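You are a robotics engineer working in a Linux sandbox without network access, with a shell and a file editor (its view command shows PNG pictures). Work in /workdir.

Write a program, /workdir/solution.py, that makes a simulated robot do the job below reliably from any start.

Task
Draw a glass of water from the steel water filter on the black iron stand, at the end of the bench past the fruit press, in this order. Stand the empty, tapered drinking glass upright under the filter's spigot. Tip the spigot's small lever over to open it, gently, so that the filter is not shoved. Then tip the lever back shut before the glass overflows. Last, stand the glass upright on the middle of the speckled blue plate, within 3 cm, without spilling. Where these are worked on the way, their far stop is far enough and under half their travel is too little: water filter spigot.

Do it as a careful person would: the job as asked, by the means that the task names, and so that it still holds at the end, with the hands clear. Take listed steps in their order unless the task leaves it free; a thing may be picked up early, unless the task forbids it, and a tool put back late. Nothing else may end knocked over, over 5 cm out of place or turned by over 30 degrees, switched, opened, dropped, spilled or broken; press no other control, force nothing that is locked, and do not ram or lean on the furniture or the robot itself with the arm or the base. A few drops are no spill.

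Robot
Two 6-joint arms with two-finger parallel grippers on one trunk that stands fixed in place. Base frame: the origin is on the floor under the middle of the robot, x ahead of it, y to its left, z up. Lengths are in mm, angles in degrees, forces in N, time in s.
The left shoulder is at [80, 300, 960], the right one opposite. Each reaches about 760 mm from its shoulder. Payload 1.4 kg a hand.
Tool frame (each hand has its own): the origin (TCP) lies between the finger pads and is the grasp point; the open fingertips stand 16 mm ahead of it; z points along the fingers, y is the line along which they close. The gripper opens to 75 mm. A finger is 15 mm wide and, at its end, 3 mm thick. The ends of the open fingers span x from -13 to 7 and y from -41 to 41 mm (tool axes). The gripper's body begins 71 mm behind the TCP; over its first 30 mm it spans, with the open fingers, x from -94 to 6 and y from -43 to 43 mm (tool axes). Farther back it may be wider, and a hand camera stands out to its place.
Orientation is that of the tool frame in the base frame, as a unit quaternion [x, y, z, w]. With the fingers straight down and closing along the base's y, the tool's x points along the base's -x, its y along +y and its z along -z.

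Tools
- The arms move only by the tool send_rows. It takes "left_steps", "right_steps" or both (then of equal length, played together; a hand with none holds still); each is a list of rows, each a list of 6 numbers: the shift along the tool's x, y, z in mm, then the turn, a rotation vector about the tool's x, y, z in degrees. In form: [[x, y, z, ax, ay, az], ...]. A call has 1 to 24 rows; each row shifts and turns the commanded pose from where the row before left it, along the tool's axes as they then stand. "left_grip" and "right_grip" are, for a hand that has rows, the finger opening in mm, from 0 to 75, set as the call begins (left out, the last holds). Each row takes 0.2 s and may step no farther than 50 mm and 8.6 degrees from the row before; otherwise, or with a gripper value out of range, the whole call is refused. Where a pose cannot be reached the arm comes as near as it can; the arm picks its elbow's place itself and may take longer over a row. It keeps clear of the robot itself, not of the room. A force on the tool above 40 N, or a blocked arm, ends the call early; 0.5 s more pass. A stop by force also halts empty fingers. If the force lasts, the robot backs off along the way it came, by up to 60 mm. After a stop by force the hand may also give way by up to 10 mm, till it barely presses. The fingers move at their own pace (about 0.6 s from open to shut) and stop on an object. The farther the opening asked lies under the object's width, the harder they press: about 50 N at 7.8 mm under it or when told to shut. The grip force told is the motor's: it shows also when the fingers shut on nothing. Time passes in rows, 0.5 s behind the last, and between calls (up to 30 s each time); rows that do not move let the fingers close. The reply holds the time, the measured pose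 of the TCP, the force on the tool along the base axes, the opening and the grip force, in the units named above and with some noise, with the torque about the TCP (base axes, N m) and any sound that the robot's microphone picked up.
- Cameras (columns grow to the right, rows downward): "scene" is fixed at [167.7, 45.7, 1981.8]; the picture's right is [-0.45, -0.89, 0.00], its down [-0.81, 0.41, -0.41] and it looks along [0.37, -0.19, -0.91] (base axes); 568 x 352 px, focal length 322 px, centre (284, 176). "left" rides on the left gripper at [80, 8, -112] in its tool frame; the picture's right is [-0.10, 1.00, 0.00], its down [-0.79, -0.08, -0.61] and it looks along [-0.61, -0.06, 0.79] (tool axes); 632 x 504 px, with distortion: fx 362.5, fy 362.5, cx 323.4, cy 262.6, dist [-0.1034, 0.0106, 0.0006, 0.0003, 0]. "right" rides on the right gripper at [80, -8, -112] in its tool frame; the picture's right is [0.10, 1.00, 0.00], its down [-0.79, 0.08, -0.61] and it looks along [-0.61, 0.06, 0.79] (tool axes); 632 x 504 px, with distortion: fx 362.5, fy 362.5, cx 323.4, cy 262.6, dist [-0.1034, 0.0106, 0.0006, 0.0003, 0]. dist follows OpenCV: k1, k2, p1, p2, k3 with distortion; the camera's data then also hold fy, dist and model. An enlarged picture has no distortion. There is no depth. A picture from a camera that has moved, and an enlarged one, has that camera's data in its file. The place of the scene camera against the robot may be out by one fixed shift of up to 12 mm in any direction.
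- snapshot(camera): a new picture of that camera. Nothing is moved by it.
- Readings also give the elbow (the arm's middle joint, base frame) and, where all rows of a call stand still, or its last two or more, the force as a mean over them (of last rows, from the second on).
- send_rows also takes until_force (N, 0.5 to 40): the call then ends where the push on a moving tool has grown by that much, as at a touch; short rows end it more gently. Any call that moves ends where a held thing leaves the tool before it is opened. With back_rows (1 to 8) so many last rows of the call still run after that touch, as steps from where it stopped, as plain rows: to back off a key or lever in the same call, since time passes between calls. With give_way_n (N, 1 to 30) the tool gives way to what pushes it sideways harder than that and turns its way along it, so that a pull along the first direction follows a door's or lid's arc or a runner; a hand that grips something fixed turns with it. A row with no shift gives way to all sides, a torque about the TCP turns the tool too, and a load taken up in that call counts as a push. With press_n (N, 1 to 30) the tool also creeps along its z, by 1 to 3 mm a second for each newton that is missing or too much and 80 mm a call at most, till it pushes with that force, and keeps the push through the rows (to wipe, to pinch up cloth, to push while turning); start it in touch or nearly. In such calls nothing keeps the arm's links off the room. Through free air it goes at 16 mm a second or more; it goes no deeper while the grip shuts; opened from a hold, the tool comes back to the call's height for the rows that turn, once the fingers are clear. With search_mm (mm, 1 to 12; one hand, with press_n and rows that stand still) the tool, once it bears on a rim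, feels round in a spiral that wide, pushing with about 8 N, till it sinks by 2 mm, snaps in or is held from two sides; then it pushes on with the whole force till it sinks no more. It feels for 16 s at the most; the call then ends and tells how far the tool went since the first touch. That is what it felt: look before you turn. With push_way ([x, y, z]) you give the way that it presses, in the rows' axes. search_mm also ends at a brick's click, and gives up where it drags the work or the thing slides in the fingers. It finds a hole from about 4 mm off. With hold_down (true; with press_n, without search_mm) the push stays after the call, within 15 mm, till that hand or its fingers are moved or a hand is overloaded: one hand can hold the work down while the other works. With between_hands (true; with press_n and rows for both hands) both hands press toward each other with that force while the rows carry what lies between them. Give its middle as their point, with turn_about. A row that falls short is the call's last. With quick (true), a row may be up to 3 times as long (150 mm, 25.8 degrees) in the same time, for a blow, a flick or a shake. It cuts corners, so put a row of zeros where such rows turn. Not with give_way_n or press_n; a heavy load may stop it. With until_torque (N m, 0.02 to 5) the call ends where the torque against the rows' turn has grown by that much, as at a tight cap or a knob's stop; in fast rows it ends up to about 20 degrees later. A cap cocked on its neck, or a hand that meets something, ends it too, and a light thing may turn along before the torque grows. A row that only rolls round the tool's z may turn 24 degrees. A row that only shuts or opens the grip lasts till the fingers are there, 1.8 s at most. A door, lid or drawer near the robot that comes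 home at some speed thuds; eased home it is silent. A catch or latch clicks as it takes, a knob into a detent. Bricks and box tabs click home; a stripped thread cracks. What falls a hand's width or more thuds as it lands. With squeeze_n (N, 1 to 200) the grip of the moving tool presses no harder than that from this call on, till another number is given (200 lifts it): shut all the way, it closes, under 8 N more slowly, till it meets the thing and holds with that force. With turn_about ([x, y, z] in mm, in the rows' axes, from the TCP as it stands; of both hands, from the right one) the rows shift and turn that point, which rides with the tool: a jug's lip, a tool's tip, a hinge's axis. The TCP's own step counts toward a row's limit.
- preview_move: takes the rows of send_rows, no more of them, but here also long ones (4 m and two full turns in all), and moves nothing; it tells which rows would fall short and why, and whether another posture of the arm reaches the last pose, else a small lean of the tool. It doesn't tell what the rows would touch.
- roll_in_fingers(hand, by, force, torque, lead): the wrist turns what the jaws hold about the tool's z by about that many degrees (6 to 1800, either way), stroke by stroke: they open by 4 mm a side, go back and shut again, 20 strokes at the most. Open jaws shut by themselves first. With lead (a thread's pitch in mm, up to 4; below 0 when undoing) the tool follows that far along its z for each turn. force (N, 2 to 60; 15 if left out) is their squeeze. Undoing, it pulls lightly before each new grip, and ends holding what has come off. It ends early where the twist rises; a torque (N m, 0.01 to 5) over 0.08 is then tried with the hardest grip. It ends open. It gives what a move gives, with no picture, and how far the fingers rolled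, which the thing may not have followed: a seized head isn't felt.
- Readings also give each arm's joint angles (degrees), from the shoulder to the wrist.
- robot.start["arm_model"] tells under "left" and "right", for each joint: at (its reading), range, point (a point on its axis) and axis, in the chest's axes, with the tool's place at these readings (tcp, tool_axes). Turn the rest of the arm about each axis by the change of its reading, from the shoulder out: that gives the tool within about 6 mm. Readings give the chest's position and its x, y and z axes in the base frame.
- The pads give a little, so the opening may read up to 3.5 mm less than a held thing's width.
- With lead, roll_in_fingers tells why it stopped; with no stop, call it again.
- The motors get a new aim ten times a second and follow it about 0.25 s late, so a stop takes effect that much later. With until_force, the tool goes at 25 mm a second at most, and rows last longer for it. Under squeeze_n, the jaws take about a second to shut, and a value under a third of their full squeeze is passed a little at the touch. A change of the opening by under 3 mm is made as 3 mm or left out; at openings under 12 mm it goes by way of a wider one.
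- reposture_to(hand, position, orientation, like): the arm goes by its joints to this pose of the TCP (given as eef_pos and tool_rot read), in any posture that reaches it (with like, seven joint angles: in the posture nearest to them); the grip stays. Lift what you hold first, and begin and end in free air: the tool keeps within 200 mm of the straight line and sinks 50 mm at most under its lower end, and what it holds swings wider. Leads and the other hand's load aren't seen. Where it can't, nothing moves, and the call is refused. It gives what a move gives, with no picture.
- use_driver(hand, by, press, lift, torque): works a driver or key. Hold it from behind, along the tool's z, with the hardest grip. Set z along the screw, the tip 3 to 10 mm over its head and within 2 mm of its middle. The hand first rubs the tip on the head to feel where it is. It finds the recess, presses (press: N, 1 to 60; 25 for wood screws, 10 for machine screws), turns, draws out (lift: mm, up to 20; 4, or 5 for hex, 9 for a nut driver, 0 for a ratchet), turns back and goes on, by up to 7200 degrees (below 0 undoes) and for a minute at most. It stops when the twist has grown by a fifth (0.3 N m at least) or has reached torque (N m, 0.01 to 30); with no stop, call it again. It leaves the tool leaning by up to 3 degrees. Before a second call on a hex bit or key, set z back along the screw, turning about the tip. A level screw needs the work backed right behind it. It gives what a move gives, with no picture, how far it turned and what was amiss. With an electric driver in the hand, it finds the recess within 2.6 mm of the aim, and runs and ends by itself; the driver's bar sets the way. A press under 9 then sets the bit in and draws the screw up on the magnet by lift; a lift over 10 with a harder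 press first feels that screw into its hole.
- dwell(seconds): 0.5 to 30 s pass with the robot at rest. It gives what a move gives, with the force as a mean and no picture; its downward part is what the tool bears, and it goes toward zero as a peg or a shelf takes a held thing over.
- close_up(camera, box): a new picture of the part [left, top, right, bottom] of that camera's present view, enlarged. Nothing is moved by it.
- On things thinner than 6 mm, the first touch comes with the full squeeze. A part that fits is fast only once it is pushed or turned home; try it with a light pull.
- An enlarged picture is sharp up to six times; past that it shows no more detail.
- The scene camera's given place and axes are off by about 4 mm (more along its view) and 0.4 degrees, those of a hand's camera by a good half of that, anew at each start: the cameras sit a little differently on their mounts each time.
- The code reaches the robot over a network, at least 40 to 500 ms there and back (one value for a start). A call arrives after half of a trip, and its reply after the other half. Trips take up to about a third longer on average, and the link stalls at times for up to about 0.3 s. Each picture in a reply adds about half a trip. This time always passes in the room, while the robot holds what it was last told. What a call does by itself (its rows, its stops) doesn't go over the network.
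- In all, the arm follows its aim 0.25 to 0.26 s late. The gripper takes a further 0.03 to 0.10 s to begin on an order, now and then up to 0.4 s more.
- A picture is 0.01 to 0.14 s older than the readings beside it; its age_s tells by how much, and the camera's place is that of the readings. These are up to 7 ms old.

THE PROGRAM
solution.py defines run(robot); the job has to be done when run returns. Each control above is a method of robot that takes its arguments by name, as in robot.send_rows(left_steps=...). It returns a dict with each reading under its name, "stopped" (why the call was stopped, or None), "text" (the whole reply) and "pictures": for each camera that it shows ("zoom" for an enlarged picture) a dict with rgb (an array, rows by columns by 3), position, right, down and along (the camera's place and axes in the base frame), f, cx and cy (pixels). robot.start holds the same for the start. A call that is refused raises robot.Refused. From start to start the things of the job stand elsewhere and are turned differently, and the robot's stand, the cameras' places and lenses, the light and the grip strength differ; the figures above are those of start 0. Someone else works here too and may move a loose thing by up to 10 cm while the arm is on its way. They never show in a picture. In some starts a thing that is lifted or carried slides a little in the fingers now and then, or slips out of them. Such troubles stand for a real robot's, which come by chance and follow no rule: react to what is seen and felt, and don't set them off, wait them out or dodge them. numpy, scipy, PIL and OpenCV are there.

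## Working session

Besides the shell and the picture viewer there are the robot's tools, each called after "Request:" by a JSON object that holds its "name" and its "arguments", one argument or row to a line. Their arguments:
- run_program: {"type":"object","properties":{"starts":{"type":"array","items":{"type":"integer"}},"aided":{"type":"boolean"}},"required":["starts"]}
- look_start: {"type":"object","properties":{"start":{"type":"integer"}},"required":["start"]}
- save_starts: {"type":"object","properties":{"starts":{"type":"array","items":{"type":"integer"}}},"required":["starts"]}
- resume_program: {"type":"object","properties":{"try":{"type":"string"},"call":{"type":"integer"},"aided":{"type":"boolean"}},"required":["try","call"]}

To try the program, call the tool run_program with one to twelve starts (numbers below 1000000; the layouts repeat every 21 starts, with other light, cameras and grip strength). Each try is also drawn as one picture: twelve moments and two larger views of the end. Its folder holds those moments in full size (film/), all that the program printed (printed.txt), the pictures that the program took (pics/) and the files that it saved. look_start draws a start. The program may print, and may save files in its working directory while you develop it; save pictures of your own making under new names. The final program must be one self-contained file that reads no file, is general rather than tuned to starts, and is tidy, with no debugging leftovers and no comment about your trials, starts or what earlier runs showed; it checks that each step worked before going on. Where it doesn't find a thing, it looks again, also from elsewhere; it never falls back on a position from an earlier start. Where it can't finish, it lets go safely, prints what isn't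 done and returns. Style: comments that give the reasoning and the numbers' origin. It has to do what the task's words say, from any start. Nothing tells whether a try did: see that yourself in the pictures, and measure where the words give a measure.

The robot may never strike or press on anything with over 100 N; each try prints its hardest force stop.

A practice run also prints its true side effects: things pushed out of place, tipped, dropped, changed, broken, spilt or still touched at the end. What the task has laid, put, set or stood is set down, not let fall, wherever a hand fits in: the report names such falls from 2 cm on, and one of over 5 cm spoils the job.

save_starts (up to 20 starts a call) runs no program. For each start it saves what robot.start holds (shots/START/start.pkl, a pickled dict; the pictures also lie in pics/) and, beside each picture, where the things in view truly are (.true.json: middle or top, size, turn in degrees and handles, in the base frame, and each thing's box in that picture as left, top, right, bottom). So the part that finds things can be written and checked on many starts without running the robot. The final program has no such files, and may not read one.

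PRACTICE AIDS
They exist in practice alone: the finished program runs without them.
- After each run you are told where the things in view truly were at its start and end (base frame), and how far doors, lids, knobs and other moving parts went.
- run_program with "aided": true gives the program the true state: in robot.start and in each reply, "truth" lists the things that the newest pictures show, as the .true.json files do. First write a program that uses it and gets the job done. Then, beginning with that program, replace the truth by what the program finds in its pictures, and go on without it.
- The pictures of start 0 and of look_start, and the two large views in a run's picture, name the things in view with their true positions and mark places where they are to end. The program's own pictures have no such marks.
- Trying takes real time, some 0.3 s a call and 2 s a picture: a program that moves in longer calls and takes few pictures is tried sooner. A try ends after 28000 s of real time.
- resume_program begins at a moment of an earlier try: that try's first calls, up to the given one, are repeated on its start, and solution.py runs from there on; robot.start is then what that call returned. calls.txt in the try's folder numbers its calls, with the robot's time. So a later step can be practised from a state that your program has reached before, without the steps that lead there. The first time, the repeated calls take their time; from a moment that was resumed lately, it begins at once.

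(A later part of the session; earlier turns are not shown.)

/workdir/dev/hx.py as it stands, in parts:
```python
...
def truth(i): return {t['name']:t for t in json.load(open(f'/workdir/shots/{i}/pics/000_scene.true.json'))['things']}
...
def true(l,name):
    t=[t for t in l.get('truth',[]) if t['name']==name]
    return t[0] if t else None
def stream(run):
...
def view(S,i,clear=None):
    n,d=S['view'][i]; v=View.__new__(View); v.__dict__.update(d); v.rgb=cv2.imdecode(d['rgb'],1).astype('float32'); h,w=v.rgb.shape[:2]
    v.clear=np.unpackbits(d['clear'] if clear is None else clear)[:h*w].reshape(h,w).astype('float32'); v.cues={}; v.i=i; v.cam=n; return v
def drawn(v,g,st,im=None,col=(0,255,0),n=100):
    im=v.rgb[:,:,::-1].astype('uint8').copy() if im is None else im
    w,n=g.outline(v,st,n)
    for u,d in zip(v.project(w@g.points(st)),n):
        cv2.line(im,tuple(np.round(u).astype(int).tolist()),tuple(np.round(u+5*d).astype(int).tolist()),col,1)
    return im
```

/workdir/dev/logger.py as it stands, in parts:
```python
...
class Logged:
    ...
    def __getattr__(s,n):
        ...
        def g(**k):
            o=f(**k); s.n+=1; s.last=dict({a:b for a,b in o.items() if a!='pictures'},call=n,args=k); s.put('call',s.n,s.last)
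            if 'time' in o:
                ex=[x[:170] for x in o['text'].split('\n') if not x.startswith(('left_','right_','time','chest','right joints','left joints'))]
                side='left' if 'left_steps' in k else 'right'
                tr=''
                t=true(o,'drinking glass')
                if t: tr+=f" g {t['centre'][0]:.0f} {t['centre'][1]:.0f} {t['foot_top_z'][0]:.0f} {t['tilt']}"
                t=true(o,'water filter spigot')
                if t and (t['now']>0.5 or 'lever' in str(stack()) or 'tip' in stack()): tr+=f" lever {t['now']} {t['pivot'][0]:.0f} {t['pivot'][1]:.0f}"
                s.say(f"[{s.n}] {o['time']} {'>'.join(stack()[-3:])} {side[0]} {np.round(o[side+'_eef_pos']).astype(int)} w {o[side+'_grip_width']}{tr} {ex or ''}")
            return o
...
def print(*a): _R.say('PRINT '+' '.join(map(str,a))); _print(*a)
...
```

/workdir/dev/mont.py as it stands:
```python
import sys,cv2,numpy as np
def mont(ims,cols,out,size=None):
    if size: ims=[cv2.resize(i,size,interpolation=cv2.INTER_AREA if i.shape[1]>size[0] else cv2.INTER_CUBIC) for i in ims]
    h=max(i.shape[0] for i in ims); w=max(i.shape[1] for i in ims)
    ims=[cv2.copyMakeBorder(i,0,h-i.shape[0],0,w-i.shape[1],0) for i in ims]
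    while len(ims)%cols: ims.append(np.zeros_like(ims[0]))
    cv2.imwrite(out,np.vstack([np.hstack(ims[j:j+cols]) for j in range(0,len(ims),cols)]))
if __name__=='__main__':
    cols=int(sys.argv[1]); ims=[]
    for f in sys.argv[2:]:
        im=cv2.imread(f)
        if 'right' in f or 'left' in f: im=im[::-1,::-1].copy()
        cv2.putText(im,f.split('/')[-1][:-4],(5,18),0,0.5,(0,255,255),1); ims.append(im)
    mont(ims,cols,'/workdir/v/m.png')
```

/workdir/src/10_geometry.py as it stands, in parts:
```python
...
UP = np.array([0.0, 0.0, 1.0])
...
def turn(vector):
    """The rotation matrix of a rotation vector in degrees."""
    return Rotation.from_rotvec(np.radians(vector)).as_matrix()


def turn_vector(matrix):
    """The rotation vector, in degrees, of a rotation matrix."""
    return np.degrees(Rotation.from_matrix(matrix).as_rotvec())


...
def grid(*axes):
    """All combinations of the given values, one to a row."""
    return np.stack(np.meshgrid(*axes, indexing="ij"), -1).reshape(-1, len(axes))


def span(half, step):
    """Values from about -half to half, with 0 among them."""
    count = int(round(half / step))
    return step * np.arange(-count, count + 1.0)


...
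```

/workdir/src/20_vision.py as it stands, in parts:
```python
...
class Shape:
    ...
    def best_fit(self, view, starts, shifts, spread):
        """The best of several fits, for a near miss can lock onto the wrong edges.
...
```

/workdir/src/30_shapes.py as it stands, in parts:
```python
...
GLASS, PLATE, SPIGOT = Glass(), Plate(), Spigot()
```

View /workdir/v/m.png

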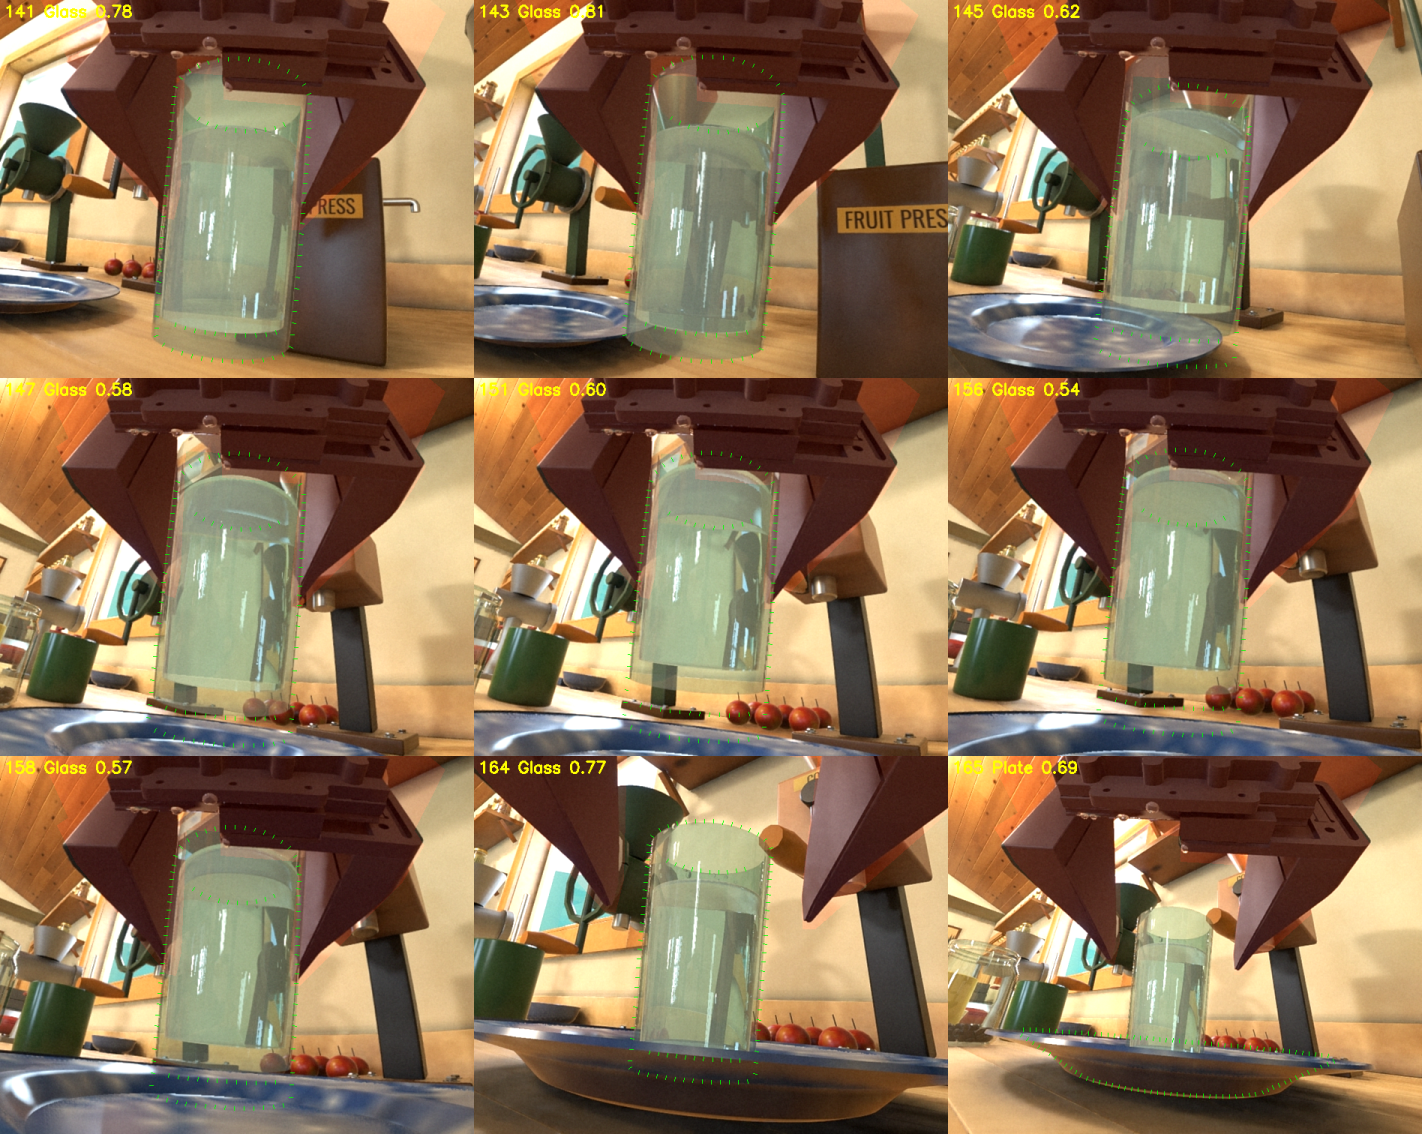

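```bash
cd /workdir/dev; cat > t_held.py <<'E'
from hx import *
import time as T
run=sys.argv[1]; lo,hi=int(sys.argv[2]),int(sys.argv[3])
S=stream(run)
leads={l['i']:l for l in S['lead'] if l['name']=='right'}
print(true(S['call'][lo],'drinking glass'))
ref=None; ims=[]
for j,n,st,q,guess,slack,spread,clear in S['fit']:
    if n=='Glass' and slack==0 and lo<=j<=hi:
        v=view(S,j,clear); l=leads[max(k for k in leads if k<j)]; P,A=l['place'],l['axes']
        if ref is None: ref=A.T@(st[:3]-P),A.T@turn(st[3:6])
        R=A@ref[1]; base=np.r_[P+A@ref[0],turn_vector(R)]; base[5]=0
        up=R@UP; base[3:]=np.degrees(np.cross(UP,up))
        axle=A[:,1]; out=np.cross(axle,up)
        t0=T.time()
        starts=[np.r_[P+turn(s*axle)@(base[:3]-P)+d*out,base[3:]+s*axle] for s in span(20,10) for d in (-10,0,10)]
        sh=grid(span(4,2),np.arange(-46,25,2))@np.array([axle,up])
        s2,q2=GLASS.best_fit(v,starts,sh,[3,3,4,3,3,0])
        def rel(s):
            a=turn(s[3:6])@UP; h=(P-s[:3])@a; c=s[:3]+h*a-P
            return f"h {h:.1f} out {c@out:.1f} side {c@axle:.1f} swing {np.degrees(np.cross(up,a))@axle:.1f} roll {np.degrees(np.cross(up,a))@out:.1f}"
        t=true(S['call'][j],'drinking glass')
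        print(j,f"w {l['opening']} | old q {q:.2f} {rel(st)} | new q {q2:.2f} {rel(s2)} lean {s2[3:5]} true {t['tilt']}  {T.time()-t0:.1f}s")
        im=drawn(v,GLASS,s2); im=im[::-1,::-1].copy(); cv2.putText(im,str(j),(5,22),0,0.7,(0,255,255),2); ims.append(im[:,120:520])
mont(ims[-8:],4,'/workdir/v/m.png')
E
python t_held.py 021_start4 119 158
```

```text
{'name': 'drinking glass', 'centre': [687.0, -450.0, 968.0], 'size': [72.0, 68.0, 115.0], 'yaw': -155.0, 'tilt': 0, 'foot_top_z': [910.0, 1026.0]}
119 w 64.8 | old q 1.00 h 65.9 out 3.7 side -0.2 swing 0.0 roll 0.0 | new q 1.00 h 65.8 out 3.5 side -0.1 swing 0.2 roll -0.0 lean [-0.3  0.3] true 0  1.1s
123 w 64.8 | old q 0.99 h 65.8 out 4.0 side -0.4 swing 0.2 roll 0.3 | new q 0.99 h 65.8 out 3.8 side -0.4 swing 0.4 roll 0.3 lean [0.5 0.7] true 1  1.1s
125 w 64.8 | old q 0.91 h 65.8 out 4.0 side -0.2 swing 0.2 roll 0.1 | new q 0.91 h 65.8 out 4.0 side -0.2 swing 0.2 roll 0.1 lean [-0.1  0.2] true 1  1.1s
127 w 64.8 | old q 0.96 h 66.3 out 4.2 side -0.3 swing -0.0 roll 0.0 | new q 0.97 h 66.4 out 4.4 side -0.4 swing -0.2 roll -0.0 lean [-0.4 -0.6] true 1  1.1s
129 w 64.8 | old q 0.92 h 66.0 out 4.0 side -0.1 swing 0.1 roll 0.2 | new q 0.92 h 66.0 out 4.0 side -0.1 swing 0.1 roll 0.2 lean [ 0.3 -0.4] true 0  1.1s
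131 w 64.5 | old q 0.93 h 67.1 out 0.0 side 0.4 swing 3.6 roll 0.5 | new q 0.93 h 67.1 out 0.1 side 0.4 swing 3.6 roll 0.5 lean [0.  3.2] true 4  1.1s
133 w 64.5 | old q 0.80 h 67.2 out 1.8 side 0.4 swing 3.3 roll -1.1 | new q 0.86 h 66.4 out -0.9 side 0.8 swing 4.2 roll 0.7 lean [0.2 0.8] true 1  1.1s
135 w 64.5 | old q 0.82 h 66.4 out -0.2 side -0.3 swing 3.7 roll -0.1 | new q 0.85 h 66.0 out -1.6 side -0.2 swing 5.1 roll 0.2 lean [0.7 2.3] true 1  1.1s
137 w 64.2 | old q 0.78 h 65.0 out -1.2 side -0.9 swing 4.0 roll 0.0 | new q 0.79 h 64.8 out -2.4 side -0.7 swing 4.8 roll 0.2 lean [0.1 0.6] true 1  1.0s
141 w 64.2 | old q 0.78 h 65.3 out -1.0 side -0.5 swing 3.8 roll 0.1 | new q 0.80 h 64.6 out -3.9 side 0.5 swing 5.5 roll 0.0 lean [-0.6  1.9] true 2  1.1s
143 w 64.2 | old q 0.81 h 64.9 out -2.7 side 0.3 swing 5.0 roll 0.8 | new q 0.82 h 64.8 out -3.2 side 0.4 swing 5.4 roll 0.7 lean [0.  1.3] true 1  1.1s
145 w 63.5 | old q 0.62 h 69.9 out 7.4 side 1.2 swing 14.0 roll 0.7 | new q 0.67 h 59.0 out 0.5 side 0.8 swing 7.9 roll 1.1 lean [-1.2  2.5] true 1  1.1s
147 w 63.5 | old q 0.58 h 69.9 out 3.1 side 0.7 swing 12.0 roll 0.2 | new q 0.81 h 59.8 out -1.7 side 0.6 swing 8.2 roll 0.4 lean [ 3.3 -4.6] true 8  1.1s
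151 w 62.6 | old q 0.60 h 68.0 out 3.6 side 1.0 swing 11.6 roll -0.2 | new q 0.79 h 50.9 out -3.3 side 0.5 swing 6.6 roll 0.6 lean [ 4.8 -6. ] true 8  1.1s
154 w 62.6 | old q 0.60 h 68.7 out 3.4 side 1.4 swing 11.6 roll -1.1 | new q 0.76 h 51.9 out -3.3 side 0.4 swing 6.9 roll 0.5 lean [ 4.6 -5.8] true 8  1.1s
156 w 62.6 | old q 0.54 h 65.9 out 3.7 side 1.4 swing 11.5 roll -0.3 | new q 0.76 h 51.1 out -3.0 side 0.5 swing 7.3 roll 0.8 lean [ 3.8 -2. ] true 5  1.0s
158 w 62.6 | old q 0.57 h 65.4 out 4.3 side 1.8 swing 12.1 roll -1.1 | new q 0.72 h 50.4 out -4.7 side 0.1 swing 4.4 roll 1.2 lean [ 6.4 -4.1] true 5  1.1s
```

View /workdir/v/m.png

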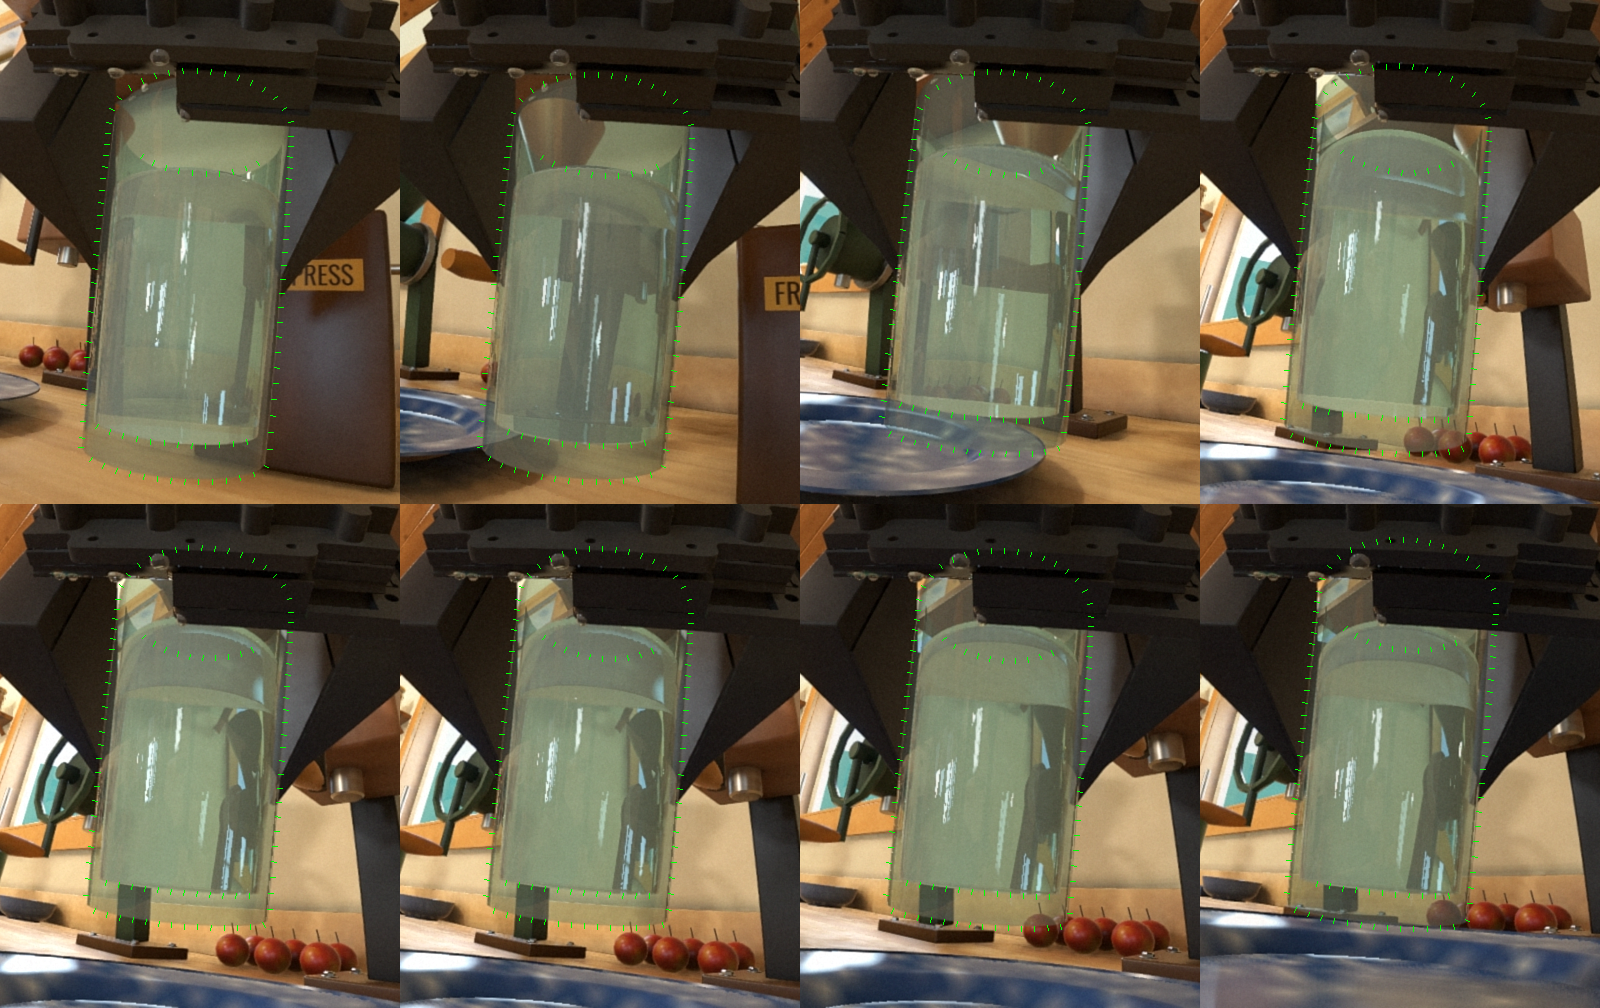

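```bash
cd /workdir/dev; python t_held.py 021_start2 20 200 | cut -c1-210; python t_held.py 021_start0 20 200 | cut -c1-210
```

```text
{'name': 'drinking glass', 'centre': [533.0, -91.0, 968.0], 'size': [72.0, 68.0, 115.0], 'yaw': 145.0, 'tilt': 0, 'foot_top_z': [910.0, 1025.0]}
20 w 66.3 | old q 0.90 h 66.2 out 5.1 side -0.1 swing 0.0 roll 0.0 | new q 0.93 h 66.9 out 6.3 side 0.2 swing -1.2 roll -0.3 lean [ 0.4 -1.2] true 0  1.0s
23 w 66.3 | old q 0.93 h 65.8 out 4.9 side 0.2 swing -0.0 roll 0.0 | new q 0.93 h 65.8 out 5.0 side 0.2 swing -0.1 roll 0.1 lean [-0.2  0.6] true 1  1.0s
26 w 67.8 | old q 0.76 h 86.2 out 8.3 side 0.8 swing 1.7 roll 2.2 | new q 0.77 h 86.2 out 8.3 side 0.8 swing 1.7 roll 2.2 lean [2.3 1.1] true 3  1.0s
28 w 67.8 | old q 0.78 h 86.3 out 8.2 side 0.6 swing 1.7 roll 2.3 | new q 0.78 h 86.3 out 8.2 side 0.6 swing 1.7 roll 2.3 lean [2.3 1.1] true 3  1.0s
31 w 67.8 | old q 0.82 h 85.9 out 8.7 side 1.7 swing 1.6 roll 2.2 | new q 0.82 h 85.9 out 8.7 side 1.7 swing 1.6 roll 2.2 lean [-0.3 -0. ] true 1  1.1s
52 w 64.6 | old q 0.82 h 65.6 out 2.3 side -0.5 swing 1.0 roll -0.6 | new q 0.88 h 66.6 out 4.8 side 0.4 swing -1.2 roll -0.5 lean [-0.2 -2.2] true 0  1.2s
55 w 64.6 | old q 0.79 h 65.7 out 2.5 side -0.5 swing 1.2 roll -0.4 | new q 0.88 h 66.7 out 4.7 side 0.3 swing -0.8 roll -0.3 lean [ 0.7 -1.1] true 1  1.1s
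57 w 66.7 | old q 0.85 h 82.9 out -1.1 side 0.5 swing 6.5 roll 1.2 | new q 0.86 h 82.9 out -1.1 side 0.5 swing 6.5 roll 1.3 lean [0.8 4.8] true 6  1.1s
59 w 66.7 | old q 0.88 h 83.0 out -1.1 side 0.5 swing 6.5 roll 1.3 | new q 0.88 h 83.0 out -1.1 side 0.4 swing 6.5 roll 1.3 lean [0.9 4.7] true 6  1.1s
61 w 66.7 | old q 0.88 h 81.8 out -1.4 side 0.7 swing 6.6 roll 1.3 | new q 0.85 h 82.1 out -1.7 side 0.6 swing 6.3 roll 1.4 lean [0.3 0.5] true 2  1.1s
82 w 64.6 | old q 0.95 h 65.8 out 3.9 side 0.5 swing 0.4 roll 0.6 | new q 0.94 h 65.6 out 3.5 side 0.5 swing 0.8 roll 0.6 lean [-0.3  0.3] true 0  1.2s
85 w 64.6 | old q 0.95 h 65.9 out 3.3 side 0.6 swing 0.7 roll 0.5 | new q 0.96 h 65.8 out 2.9 side 0.5 swing 1.0 roll 0.4 lean [-0.5  0.9] true 1  1.2s
87 w 64.6 | old q 0.91 h 66.0 out 3.0 side 0.6 swing 1.1 roll 0.5 | new q 0.92 h 66.0 out 3.1 side 0.6 swing 1.1 roll 0.5 lean [0.2 0.2] true 1  1.1s
89 w 64.6 | old q 0.98 h 65.6 out 2.8 side -0.1 swing 1.1 roll 0.2 | new q 0.98 h 65.5 out 2.7 side -0.1 swing 1.2 roll 0.2 lean [-0.5  0.1] true 1  1.1s
91 w 64.6 | old q 0.85 h 66.5 out 2.9 side -0.4 swing 1.5 roll 0.3 | new q 0.85 h 66.5 out 2.7 side -0.4 swing 1.7 roll 0.2 lean [0.5 0.4] true 1  1.2s
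93 w 64.6 | old q 0.89 h 65.7 out 3.1 side -0.1 swing 1.3 roll 0.1 | new q 0.91 h 65.8 out 3.1 side -0.1 swing 1.2 roll 0.1 lean [-0.   0.3] true 1  1.2s
95 w 64.0 | old q 0.99 h 62.7 out 0.3 side -0.2 swing 1.9 roll 0.3 | new q 0.99 h 62.7 out 0.4 side -0.2 swing 1.8 roll 0.3 lean [ 0.  -0.4] true 1  1.0s
98 w 64.0 | old q 0.97 h 62.8 out 0.0 side -0.3 swing 1.9 roll 0.3 | new q 0.97 h 62.8 out -0.0 side -0.3 swing 1.9 roll 0.3 lean [-0.1 -0.1] true 1  0.9s
100 w 64.0 | old q 1.00 h 62.8 out 0.2 side -0.6 swing 1.8 roll 0.3 | new q 1.00 h 62.8 out 0.2 side -0.6 swing 1.8 roll 0.3 lean [0.  0.2] true 1  0.9s
146 w 64.8 | old q 1.00 h 67.2 out 3.7 side -0.0 swing 0.9 roll 0.3 | new q 1.00 h 67.2 out 3.6 side -0.0 swing 1.0 roll 0.3 lean [-0.2  0. ] true 0  0.9s
149 w 64.8 | old q 0.99 h 66.9 out 3.9 side 0.2 swing 0.8 roll 0.4 | new q 0.99 h 66.8 out 3.8 side 0.2 swing 1.0 roll 0.3 lean [0.2 0.3] true 1  0.9s
152 w 64.8 | old q 0.97 h 67.2 out 3.9 side 0.0 swing 0.8 roll 0.3 | new q 0.97 h 67.1 out 3.8 side 0.0 swing 1.0 roll 0.3 lean [-0.1  0.1] true 0  1.1s
154 w 64.8 | old q 0.91 h 67.2 out 4.0 side 0.0 swing 0.9 roll 0.4 | new q 0.94 h 67.4 out 4.4 side 0.0 swing 0.5 roll 0.3 lean [-0.4 -0.3] true 1  1.1s
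156 w 64.8 | old q 0.98 h 67.5 out 4.4 side -0.0 swing 0.6 roll 0.4 | new q 0.98 h 67.5 out 4.2 side -0.0 swing 0.7 roll 0.4 lean [ 0.3 -0.6] true 0  1.1s
158 w 64.8 | old q 0.98 h 68.2 out 2.6 side -0.3 swing 2.2 roll 0.4 | new q 0.95 h 68.0 out 1.9 side -0.3 swing 2.8 roll 0.3 lean [-0.3  2.1] true 3  1.1s
160 w 64.8 | old q 0.89 h 67.7 out 2.1 side -0.1 swing 2.5 roll 0.3 | new q 0.90 h 67.5 out 1.6 side -0.0 swing 2.8 roll 0.3 lean [-0.1  0.8] true 2  1.1s
162 w 64.8 | old q 0.82 h 68.0 out 3.0 side 0.4 swing 1.6 roll 0.6 | new q 0.83 h 68.0 out 2.9 side 0.4 swing 1.7 roll 0.6 lean [ 0.7 -1.1] true 1  1.2s
166 w 64.8 | old q 0.83 h 68.4 out 4.5 side 0.4 swing 0.7 roll 0.3 | new q 0.82 h 68.4 out 4.7 side 0.4 swing 0.6 roll 0.3 lean [-0.1 -1.1] true 2  1.1s
168 w 64.8 | old q 1.00 h 67.9 out 2.7 side -0.2 swing 2.2 roll 0.4 | new q 1.00 h 67.8 out 2.7 side -0.2 swing 2.3 roll 0.4 lean [-0.6  1.3] true 3  1.1s
170 w 64.8 | old q 0.95 h 67.9 out 2.6 side 0.8 swing 1.7 roll 0.5 | new q 0.95 h 67.9 out 2.5 side 0.8 swing 1.7 roll 0.6 lean [ 0.2 -0. ] true 2  1.1s
172 w 64.8 | old q 0.70 h 67.4 out 1.8 side -0.7 swing 1.4 roll 1.9 | new q 0.74 h 68.5 out 4.8 side -0.4 swing 0.6 roll -1.0 lean [ 0.1 -2.2] true 2  1.2s
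175 w 64.8 | old q 0.73 h 68.9 out 5.0 side -0.4 swing 0.4 roll -1.0 | new q 0.73 h 68.9 out 5.1 side -0.4 swing 0.3 roll -1.0 lean [-1.3 -3.1] true 4  1.2s
178 w 64.8 | old q 0.71 h 68.6 out 5.2 side -0.3 swing 0.3 roll -1.0 | new q 0.71 h 68.6 out 5.3 side -0.3 swing 0.2 roll -1.0 lean [-1.2 -3.1] true 4  1.1s
180 w 64.8 | old q 0.73 h 68.7 out 4.6 side -1.2 swing 0.1 roll -0.7 | new q 0.73 h 68.7 out 4.6 side -1.2 swing 0.1 roll -0.7 lean [ 0.4 -0.1] true 4  1.2s
182 w 64.8 | old q 0.72 h 68.9 out 5.0 side -0.4 swing -0.0 roll -0.7 | new q 0.72 h 69.0 out 5.1 side -0.3 swing -0.1 roll -0.7 lean [0.2 0.1] true 4  1.0s
200 w 64.6 | old q 0.77 h 66.2 out 6.4 side -0.6 swing -2.7 roll -0.5 | new q 0.75 h 66.1 out 6.3 side -0.6 swing -2.6 roll -0.5 lean [ 0.1 -0.1] true 0  1.1s
{'name': 'drinking glass', 'centre': [553.0, -145.0, 968.0], 'size': [72.0, 68.0, 115.0], 'yaw': -27.0, 'tilt': 2, 'foot_top_z': [909.0, 1027.0]}
20 w 65.9 | old q 0.86 h 65.2 out 2.0 side 0.4 swing 0.0 roll 0.0 | new q 0.87 h 65.9 out 3.3 side 1.3 swing -1.4 roll 0.1 lean [ 1.1 -1. ] true 2  1.1s
23 w 65.9 | old q 0.86 h 65.6 out 2.7 side 1.2 swing -0.7 roll 0.6 | new q 0.87 h 65.9 out 3.2 side 1.3 swing -1.2 roll 0.2 lean [ 0.6 -0.5] true 1  1.1s
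25 w 65.9 | old q 0.92 h 65.2 out 1.3 side 0.7 swing 0.6 roll 0.3 | new q 0.92 h 65.2 out 1.3 side 0.7 swing 0.6 roll 0.3 lean [-0.9  1.6] true 1  1.2s
27 w 65.9 | old q 0.95 h 65.0 out 1.4 side 1.0 swing 0.5 roll 0.3 | new q 0.98 h 65.1 out 1.8 side 1.1 swing 0.1 roll 0.5 lean [ 0.3 -0.3] true 1  1.1s
29 w 65.9 | old q 0.96 h 65.1 out 1.1 side 0.6 swing 0.5 roll -0.0 | new q 0.98 h 65.2 out 1.4 side 0.7 swing 0.3 roll 0.0 lean [-0.3 -0.6] true 1  1.1s
31 w 65.9 | old q 0.89 h 65.3 out 1.0 side 0.7 swing 0.5 roll 0.2 | new q 0.89 h 65.3 out 1.0 side 0.7 swing 0.5 roll 0.2 lean [ 0.3 -0.2] true 2  1.1s
33 w 65.9 | old q 0.90 h 65.2 out 1.2 side 0.5 swing 0.5 roll 0.2 | new q 0.90 h 65.2 out 1.2 side 0.5 swing 0.5 roll 0.2 lean [ 0.1 -0.3] true 2  1.1s
35 w 65.1 | old q 0.92 h 65.1 out 0.6 side 0.4 swing 0.7 roll -0.0 | new q 0.92 h 65.0 out 0.5 side 0.4 swing 0.8 roll -0.0 lean [-0.3  0.4] true 1  1.1s
37 w 65.1 | old q 0.96 h 65.2 out 0.7 side 0.4 swing 1.0 roll 0.2 | new q 0.96 h 65.2 out 0.7 side 0.4 swing 1.0 roll 0.2 lean [0.1 0.1] true 1  1.2s
39 w 65.1 | old q 0.97 h 65.5 out 0.5 side 0.0 swing 0.8 roll 0.1 | new q 0.97 h 65.5 out 0.4 side 0.0 swing 0.9 roll 0.1 lean [-0.   0.2] true 1  1.2s
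87 w 65.1 | old q 0.87 h 66.2 out 4.2 side -0.5 swing -0.4 roll -1.3 | new q 0.86 h 66.2 out 4.1 side -0.5 swing -0.3 roll -1.2 lean [0.6 0.7] true 0  1.1s
91 w 64.7 | old q 0.87 h 67.3 out 4.7 side -0.4 swing 0.4 roll -0.8 | new q 0.87 h 67.3 out 4.7 side -0.4 swing 0.4 roll -0.8 lean [0.5 0.9] true 1  1.1s
93 w 64.7 | old q 0.80 h 66.4 out 3.5 side -0.3 swing 1.0 roll -1.3 | new q 0.80 h 66.3 out 3.5 side -0.3 swing 1.0 roll -1.3 lean [-0.2  0.7] true 1  1.0s
95 w 64.7 | old q 0.81 h 66.3 out 4.2 side -0.3 swing 1.0 roll -1.3 | new q 0.82 h 66.3 out 4.2 side -0.3 swing 1.0 roll -1.2 lean [0.1 0. ] true 1  1.0s
97 w 64.7 | old q 0.85 h 66.1 out 4.2 side -0.2 swing 0.7 roll -1.1 | new q 0.85 h 66.1 out 4.2 side -0.2 swing 0.6 roll -1.1 lean [-0.  -0.4] true 1  1.0s
99 w 64.7 | old q 0.80 h 66.0 out 3.5 side 0.7 swing 0.6 roll -0.7 | new q 0.79 h 64.6 out -0.2 side 0.5 swing -4.3 roll -0.4 lean [ 0.6 -5.4] true 1  1.0s
101 w 64.7 | old q 0.82 h 66.4 out 4.9 side 0.1 swing 0.6 roll -0.9 | new q 0.83 h 64.6 out 0.2 side -0.0 swing -3.7 roll -0.9 lean [ 0.5 -3.9] true 1  1.1s
104 w 64.7 | old q 0.84 h 66.3 out 4.2 side -0.2 swing 0.8 roll -1.3 | new q 0.82 h 66.2 out 4.1 side -0.2 swing 0.9 roll -1.3 lean [-0.5  0.5] true 1  1.1s
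108 w 64.7 | old q 0.84 h 66.2 out 4.3 side -0.3 swing 1.3 roll -1.7 | new q 0.83 h 66.6 out 5.0 side -0.0 swing 0.2 roll -0.8 lean [0.6 0. ] true 1  1.1s
110 w 64.7 | old q 0.81 h 65.9 out 4.3 side -0.4 swing 1.6 roll -1.4 | new q 0.81 h 65.9 out 4.2 side -0.4 swing 1.6 roll -1.4 lean [0.2 0.5] true 1  1.1s
113 w 64.7 | old q 0.76 h 67.7 out 4.3 side -0.1 swing 0.2 roll -0.7 | new q 0.76 h 67.7 out 4.3 side -0.1 swing 0.1 roll -0.7 lean [ 1.5 -1.2] true 2  1.1s
116 w 64.7 | old q 0.75 h 66.7 out 5.2 side 0.4 swing 1.0 roll -2.2 | new q 0.67 h 65.9 out 2.5 side 0.1 swing 0.3 roll -1.4 lean [-0.8 -0.3] true 2  1.1s
119 w 64.7 | old q 0.77 h 66.5 out 5.3 side 0.4 swing 1.1 roll -2.2 | new q 0.78 h 66.5 out 5.3 side 0.4 swing 1.1 roll -2.2 lean [-0.2 -0.1] true 1  1.0s
122 w 64.7 | old q 0.76 h 66.4 out 5.4 side 0.3 swing 1.1 roll -2.3 | new q 0.76 h 66.4 out 5.3 side 0.3 swing 1.1 roll -2.2 lean [-0.2 -0. ] true 1  1.1s
124 w 64.7 | old q 0.73 h 66.5 out 4.8 side -0.2 swing 0.2 roll -1.1 | new q 0.76 h 65.6 out 2.7 side -1.1 swing -1.0 roll 0.3 lean [ 3.4 -0. ] true 1  1.1s
126 w 64.7 | old q 0.70 h 65.9 out 4.0 side 0.1 swing 1.6 roll -1.4 | new q 0.68 h 65.8 out 3.7 side -0.1 swing 1.7 roll -1.3 lean [-1.2  1.5] true 1  1.0s
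```

```bash
cd /workdir/dev; cat > t1.py <<'E'
from hx import *
S=stream('021_start4')
leads={l['i']:l for l in S['lead'] if l['name']=='right'}
for i in (122,144,157,159,160,161):
    l=leads[i]; P,A=l['place'],l['axes']; c=P+A@[80,-8,-112]
    t=true(S['call'][i],'drinking glass'); p=true(S['call'][i],'dinner plate')
    print(i,P,'pitch',np.degrees(np.arcsin(-A[2,2])).round(1),'cam',c,t['centre'],t['foot_top_z'],p and p['centre'], S['call'][i]['right_force'])
E
python t1.py; ls ../runs/021_start4/film
```

```text
122 [ 674.  -446.9  993. ] pitch 26.0 cam [ 540.4 -421.7  970.1] [688.0, -449.0, 983.0] [924.0, 1041.0] [594.0, 163.0, 921.0] [-1.8, -0.3, -6.2]
144 [ 542.    43.4 1012.1] pitch 20.3 cam [436.7 -38.  976. ] [549.0, 42.0, 1011.0] [953.0, 1070.0] [594.0, 163.0, 921.0] [-7.8, -5.5, -5.3]
157 [590.7 170.2 991.2] pitch 13.9 cam [496.8  83.1 940.2] [594.0, 171.0, 994.0] [933.0, 1056.0] [594.0, 163.0, 921.0] [0.1, 1.3, -1.1]
159 [589.9 170.7 982.8] pitch 13.9 cam [496.6  83.  931.8] [595.0, 171.0, 988.0] [926.0, 1050.0] [594.0, 163.0, 921.0] [0.2, -0.1, -0.6]
160 [589.9 171.2 983.6] pitch 13.7 cam [496.8  83.5 932.2] [600.0, 177.0, 973.0] [915.0, 1030.0] [594.0, 163.0, 921.0] [1.9, 3.1, 0.8]
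161 [534.3 124.  983.4] pitch 13.4 cam [441.2  36.6 931.5] [600.0, 177.0, 973.0] [915.0, 1030.0] [594.0, 163.0, 921.0] [4.8, 5.0, -0.8]
00_0s.png
01_3s.png
02_26s.png
03_46s.png
04_64s.png
05_84s.png
06_106s.png
07_127s.png
08_152s.png
09_173s.png
10_214s.png
11_238s.png
```

```bash
cd /workdir/dev; python t_held.py 021_start4 89 102; cat > t1.py <<'E'
from hx import *
S=stream('021_start4')
leads={l['i']:l for l in S['lead'] if l['name']=='right'}
for i in range(88,109):
    if i not in leads: continue
    l=leads[i]; P,A=l['place'],l['axes']; c=P+A@[80,-8,-112]
    t=true(S['call'][i],'drinking glass')
    print(i,P,'pitch',np.degrees(np.arcsin(-A[2,2])).round(1),'aim',l['aim'][0],np.degrees(np.arcsin(-l['aim'][1][2,2])).round(1),'sag',l['sag'],t['centre'],t['tilt'], S['call'][i]['right_force'],S['call'][i]['right_moment'])
E
python t1.py
```

```text
{'name': 'drinking glass', 'centre': [691.0, -452.0, 968.0], 'size': [72.0, 68.0, 115.0], 'yaw': -157.0, 'tilt': 0, 'foot_top_z': [910.0, 1025.0]}
89 w 64.5 | old q 0.99 h 66.0 out 4.5 side -0.1 swing -0.0 roll 0.0 | new q 0.99 h 65.9 out 4.3 side -0.1 swing 0.2 roll 0.1 lean [0.2 0.4] true 0  1.1s
96 w 67.3 | old q 0.94 h 88.5 out 5.3 side 1.4 swing 5.7 roll 0.1 | new q 0.95 h 88.5 out 5.3 side 1.3 swing 5.7 roll 0.1 lean [0.8 3.3] true 0  1.1s
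98 w 67.3 | old q 0.90 h 88.5 out 5.4 side 1.3 swing 5.7 roll 0.1 | new q 0.93 h 92.2 out -1.6 side 2.1 swing 4.1 roll 0.6 lean [0.9 1.7] true 0  1.1s
102 w 67.3 | old q 0.88 h 86.8 out 5.1 side 1.1 swing 7.6 roll -0.2 | new q 0.91 h 91.2 out -2.0 side 1.6 swing 5.5 roll 0.4 lean [ 0.2 -0.8] true 2  1.1s
88 [ 675.5 -453.7  974.7] pitch 25.1 aim [ 684.2 -457.3  981.3] 22.1 sag [ 0.   0.4 -0.4  0.4 -0.  -0.2] [691.0, -452.0, 968.0] 0 [-5.1, 1.5, -0.1] [-0.02, -0.12, -0.04]
90 [ 675.8 -453.9  976.7] pitch 24.9 aim [ 695.3 -460.1 1027.8] 14.6 sag [ 0.   0.4 -0.4  0.4 -0.  -0.2] [691.0, -453.0, 968.0] 0 [-8.7, 2.5, -4.3] [-0.02, -0.14, -0.03]
91 [ 681.4 -454.9 1006.1] pitch 23.0 aim [ 693.5 -459.3 1057.2] 13.9 sag [ 0.   0.3  1.   1.1  0.  -0.1] [686.0, -451.0, 968.0] 0 [0.8, -0.3, -4.2] [-0.06, -0.17, -0.02]
92 [ 679.9 -454.9 1005. ] pitch 22.6 aim [ 687.1 -458.4 1037.1] 16.7 sag [0.  0.7 0.9 1.5 0.  0.1] [684.0, -451.0, 968.0] 0 [6.3, -1.0, 0.0] [-0.02, 0.12, 0.01]
93 [ 679.4 -455.1 1004.5] pitch 22.9 aim [ 689.1 -458.5 1024.5] 18.0 sag [ 0.1  1.1  1.   1.5 -0.   0.1] [683.0, -451.0, 968.0] 0 [3.1, 0.2, -0.5] [-0.01, -0.02, 0.06]
94 [ 680.  -453.9 1003.5] pitch 22.9 aim [ 688.7 -456.1 1016. ] 18.9 sag [-0.   1.4  1.   1.5 -0.   0.2] [684.0, -451.0, 968.0] 0 [-4.7, 0.9, 0.0] [0.01, 0.01, -0.07]
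95 [ 680.  -454.9 1004.1] pitch 22.7 aim [ 688.7 -458.4 1013.5] 19.1 sag [0.  1.5 1.  1.5 0.1 0.3] [684.0, -451.0, 968.0] 0 [6.5, -1.6, 2.9] [0.03, 0.29, 0.0]
99 [ 678.3 -454.4 1006.6] pitch 18.6 aim [ 686.2 -457.3 1041.8] 11.6 sag [0.  0.8 1.2 1.5 0.2 0.1] [683.0, -451.0, 969.0] 2 [11.8, -2.4, -0.8] [0.1, 0.19, -0.01]
100 [ 677.9 -453.1 1006. ] pitch 18.6 aim [ 683.6 -456.8 1044.7] 11.8 sag [-0.1  0.3  1.1  1.5  0.2  0.1] [682.0, -451.0, 969.0] 2 [1.3, 0.2, -1.6] [0.02, -0.08, 0.05]
101 [ 676.8 -454.5 1007. ] pitch 18.7 aim [ 683.6 -459.6 1056.5] 10.6 sag [-0.  -0.2  1.   1.5  0.2  0. ] [681.0, -450.0, 969.0] 2 [6.6, -1.1, -4.2] [0.05, -0.09, 0.0]
103 [ 674.1 -454.  1007.1] pitch 16.5 aim [ 683.  -456.9 1050.5] 8.1 sag [-0.  -0.2  1.   1.5  0.2  0. ] [680.0, -450.0, 969.0] 4 [6.3, -1.1, -0.3] [-0.02, 0.19, 0.0]
104 [ 674.2 -454.2 1004.8] pitch 16.4 aim [ 673.8 -454.6 1001.5] 16.1 sag [-0.  -0.2  1.   1.5  0.2  0. ] [679.0, -450.0, 969.0] 4 [6.3, -2.2, 2.5] [0.01, 0.29, -0.02]
105 [ 669.1 -453.1  993.4] pitch 18.3 aim [ 673.  -455.3 1007.5] 15.1 sag [-0.  -0.2  1.   1.5  0.2  0. ] [683.0, -450.0, 968.0] 1 [3.3, -0.6, -0.8] [-0.06, -0.05, -0.01]
106 [ 589.6 -434.8  977. ] pitch 19.5 aim [ 593.9 -437.1  995.7] 15.1 sag [ 0.1 -0.5  0.4 -0.5  0.2 -0.2] [687.0, -451.0, 968.0] 0 [4.9, -1.2, -0.9] [-0.01, 0.08, -0.02]
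107 [ 589.6 -434.8  977. ] pitch 19.5 aim [ 593.9 -437.1  995.7] 15.1 sag [ 0.1 -0.5  0.4 -0.5  0.2 -0.2] [687.0, -451.0, 968.0] 0 [4.6, -0.7, -0.8] [0.02, 0.07, -0.02]
108 [ 516.2 -417.5  978.8] pitch 19.3 aim [ 520.7 -420.   994.5] 15.1 sag [-0.  -0.2  0.4 -0.7 -0.  -0.1] [687.0, -451.0, 968.0] 0 [4.0, -0.3, -0.5] [0.08, 0.07, -0.04]
```

View /workdir/v/m.png

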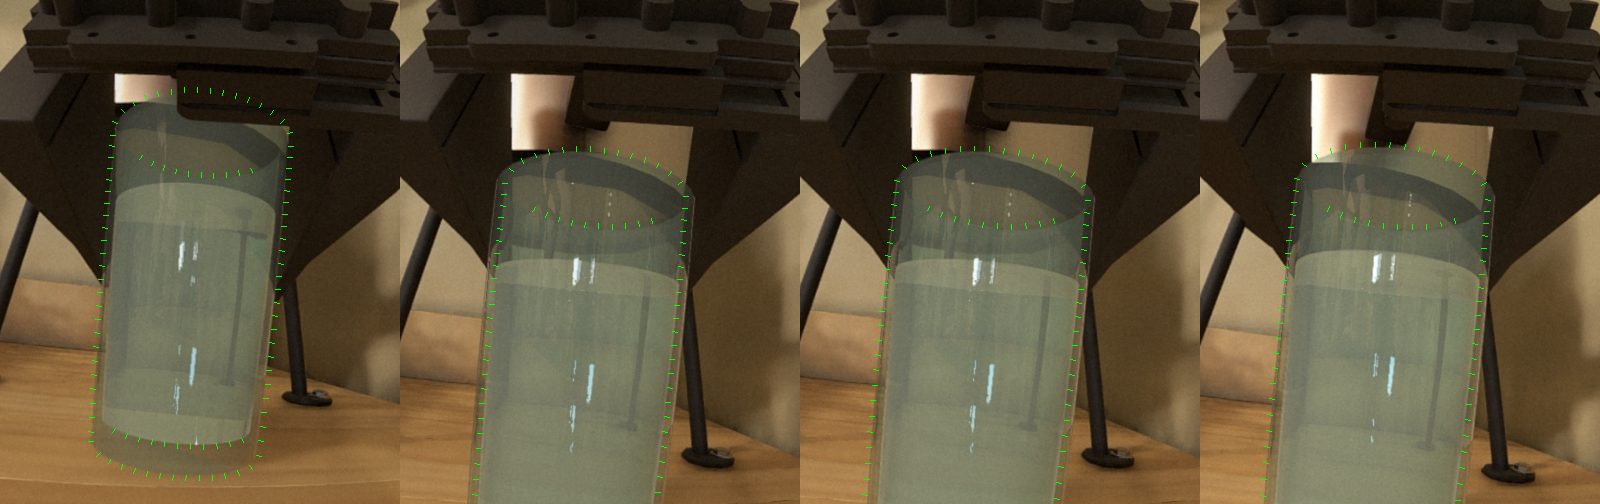

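```bash
cd /workdir/dev; cat > t1.py <<'E'
from hx import *
T=truth(4)
for n,t in T.items(): print(n,{k:v for k,v in t.items() if k not in('name','box')})
E
python t1.py | cut -c1-420
```

```text
drinking glass {'centre': [586.0, -147.0, 968.0], 'size': [72.0, 68.0, 115.0], 'yaw': -126.0, 'tilt': 0, 'foot_top_z': [910.0, 1025.0]}
spot under the filter spigot {'top': [685.0, -450.0, 910.0], 'size': [30.0, 30.0], 'yaw': -90.0}
dinner plate {'centre': [594.0, 163.0, 921.0], 'size': [224.0, 224.0, 22.0], 'yaw': -13.0, 'tilt': 0, 'foot_top_z': [910.0, 932.0]}
coffee bean jar {'centre': [500.0, 384.0, 960.0], 'size': [80.0, 77.0, 100.0], 'yaw': 90.0, 'tilt': 0, 'foot_top_z': [910.0, 1010.0]}
mug {'centre': [610.0, 503.0, 954.0], 'size': [119.0, 80.0, 88.0], 'yaw': 90.0, 'tilt': 0, 'foot_top_z': [910.0, 998.0], 'handles': [[610.0, 555.0, 960.0]]}
fifth bench cabinet drawer {'centre': [644.0, -230.0, 755.0], 'handles': [[387.0, -230.0, 777.0]], 'moves': 'slides', 'axis': [-1.0, 0.0, 0.0], 'now': 0.0, 'shut_open': [0.0, 410.0]}
fourth bench cabinet top drawer {'centre': [644.0, 510.0, 755.0], 'handles': [[387.0, 510.0, 777.0]], 'moves': 'slides', 'axis': [-1.0, 0.0, 0.0], 'now': 0.0, 'shut_open': [0.0, 410.0]}
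coffee mill crank {'centre': [675.0, 150.0, 1073.0], 'handles': [[652.0, 150.0, 1044.0]], 'moves': 'turns', 'axis': [1.0, 0.0, 0.0], 'pivot': [710.0, 150.0, 1116.0], 'now': 0.0, 'shut_open': [0.0, 360.0]}
```

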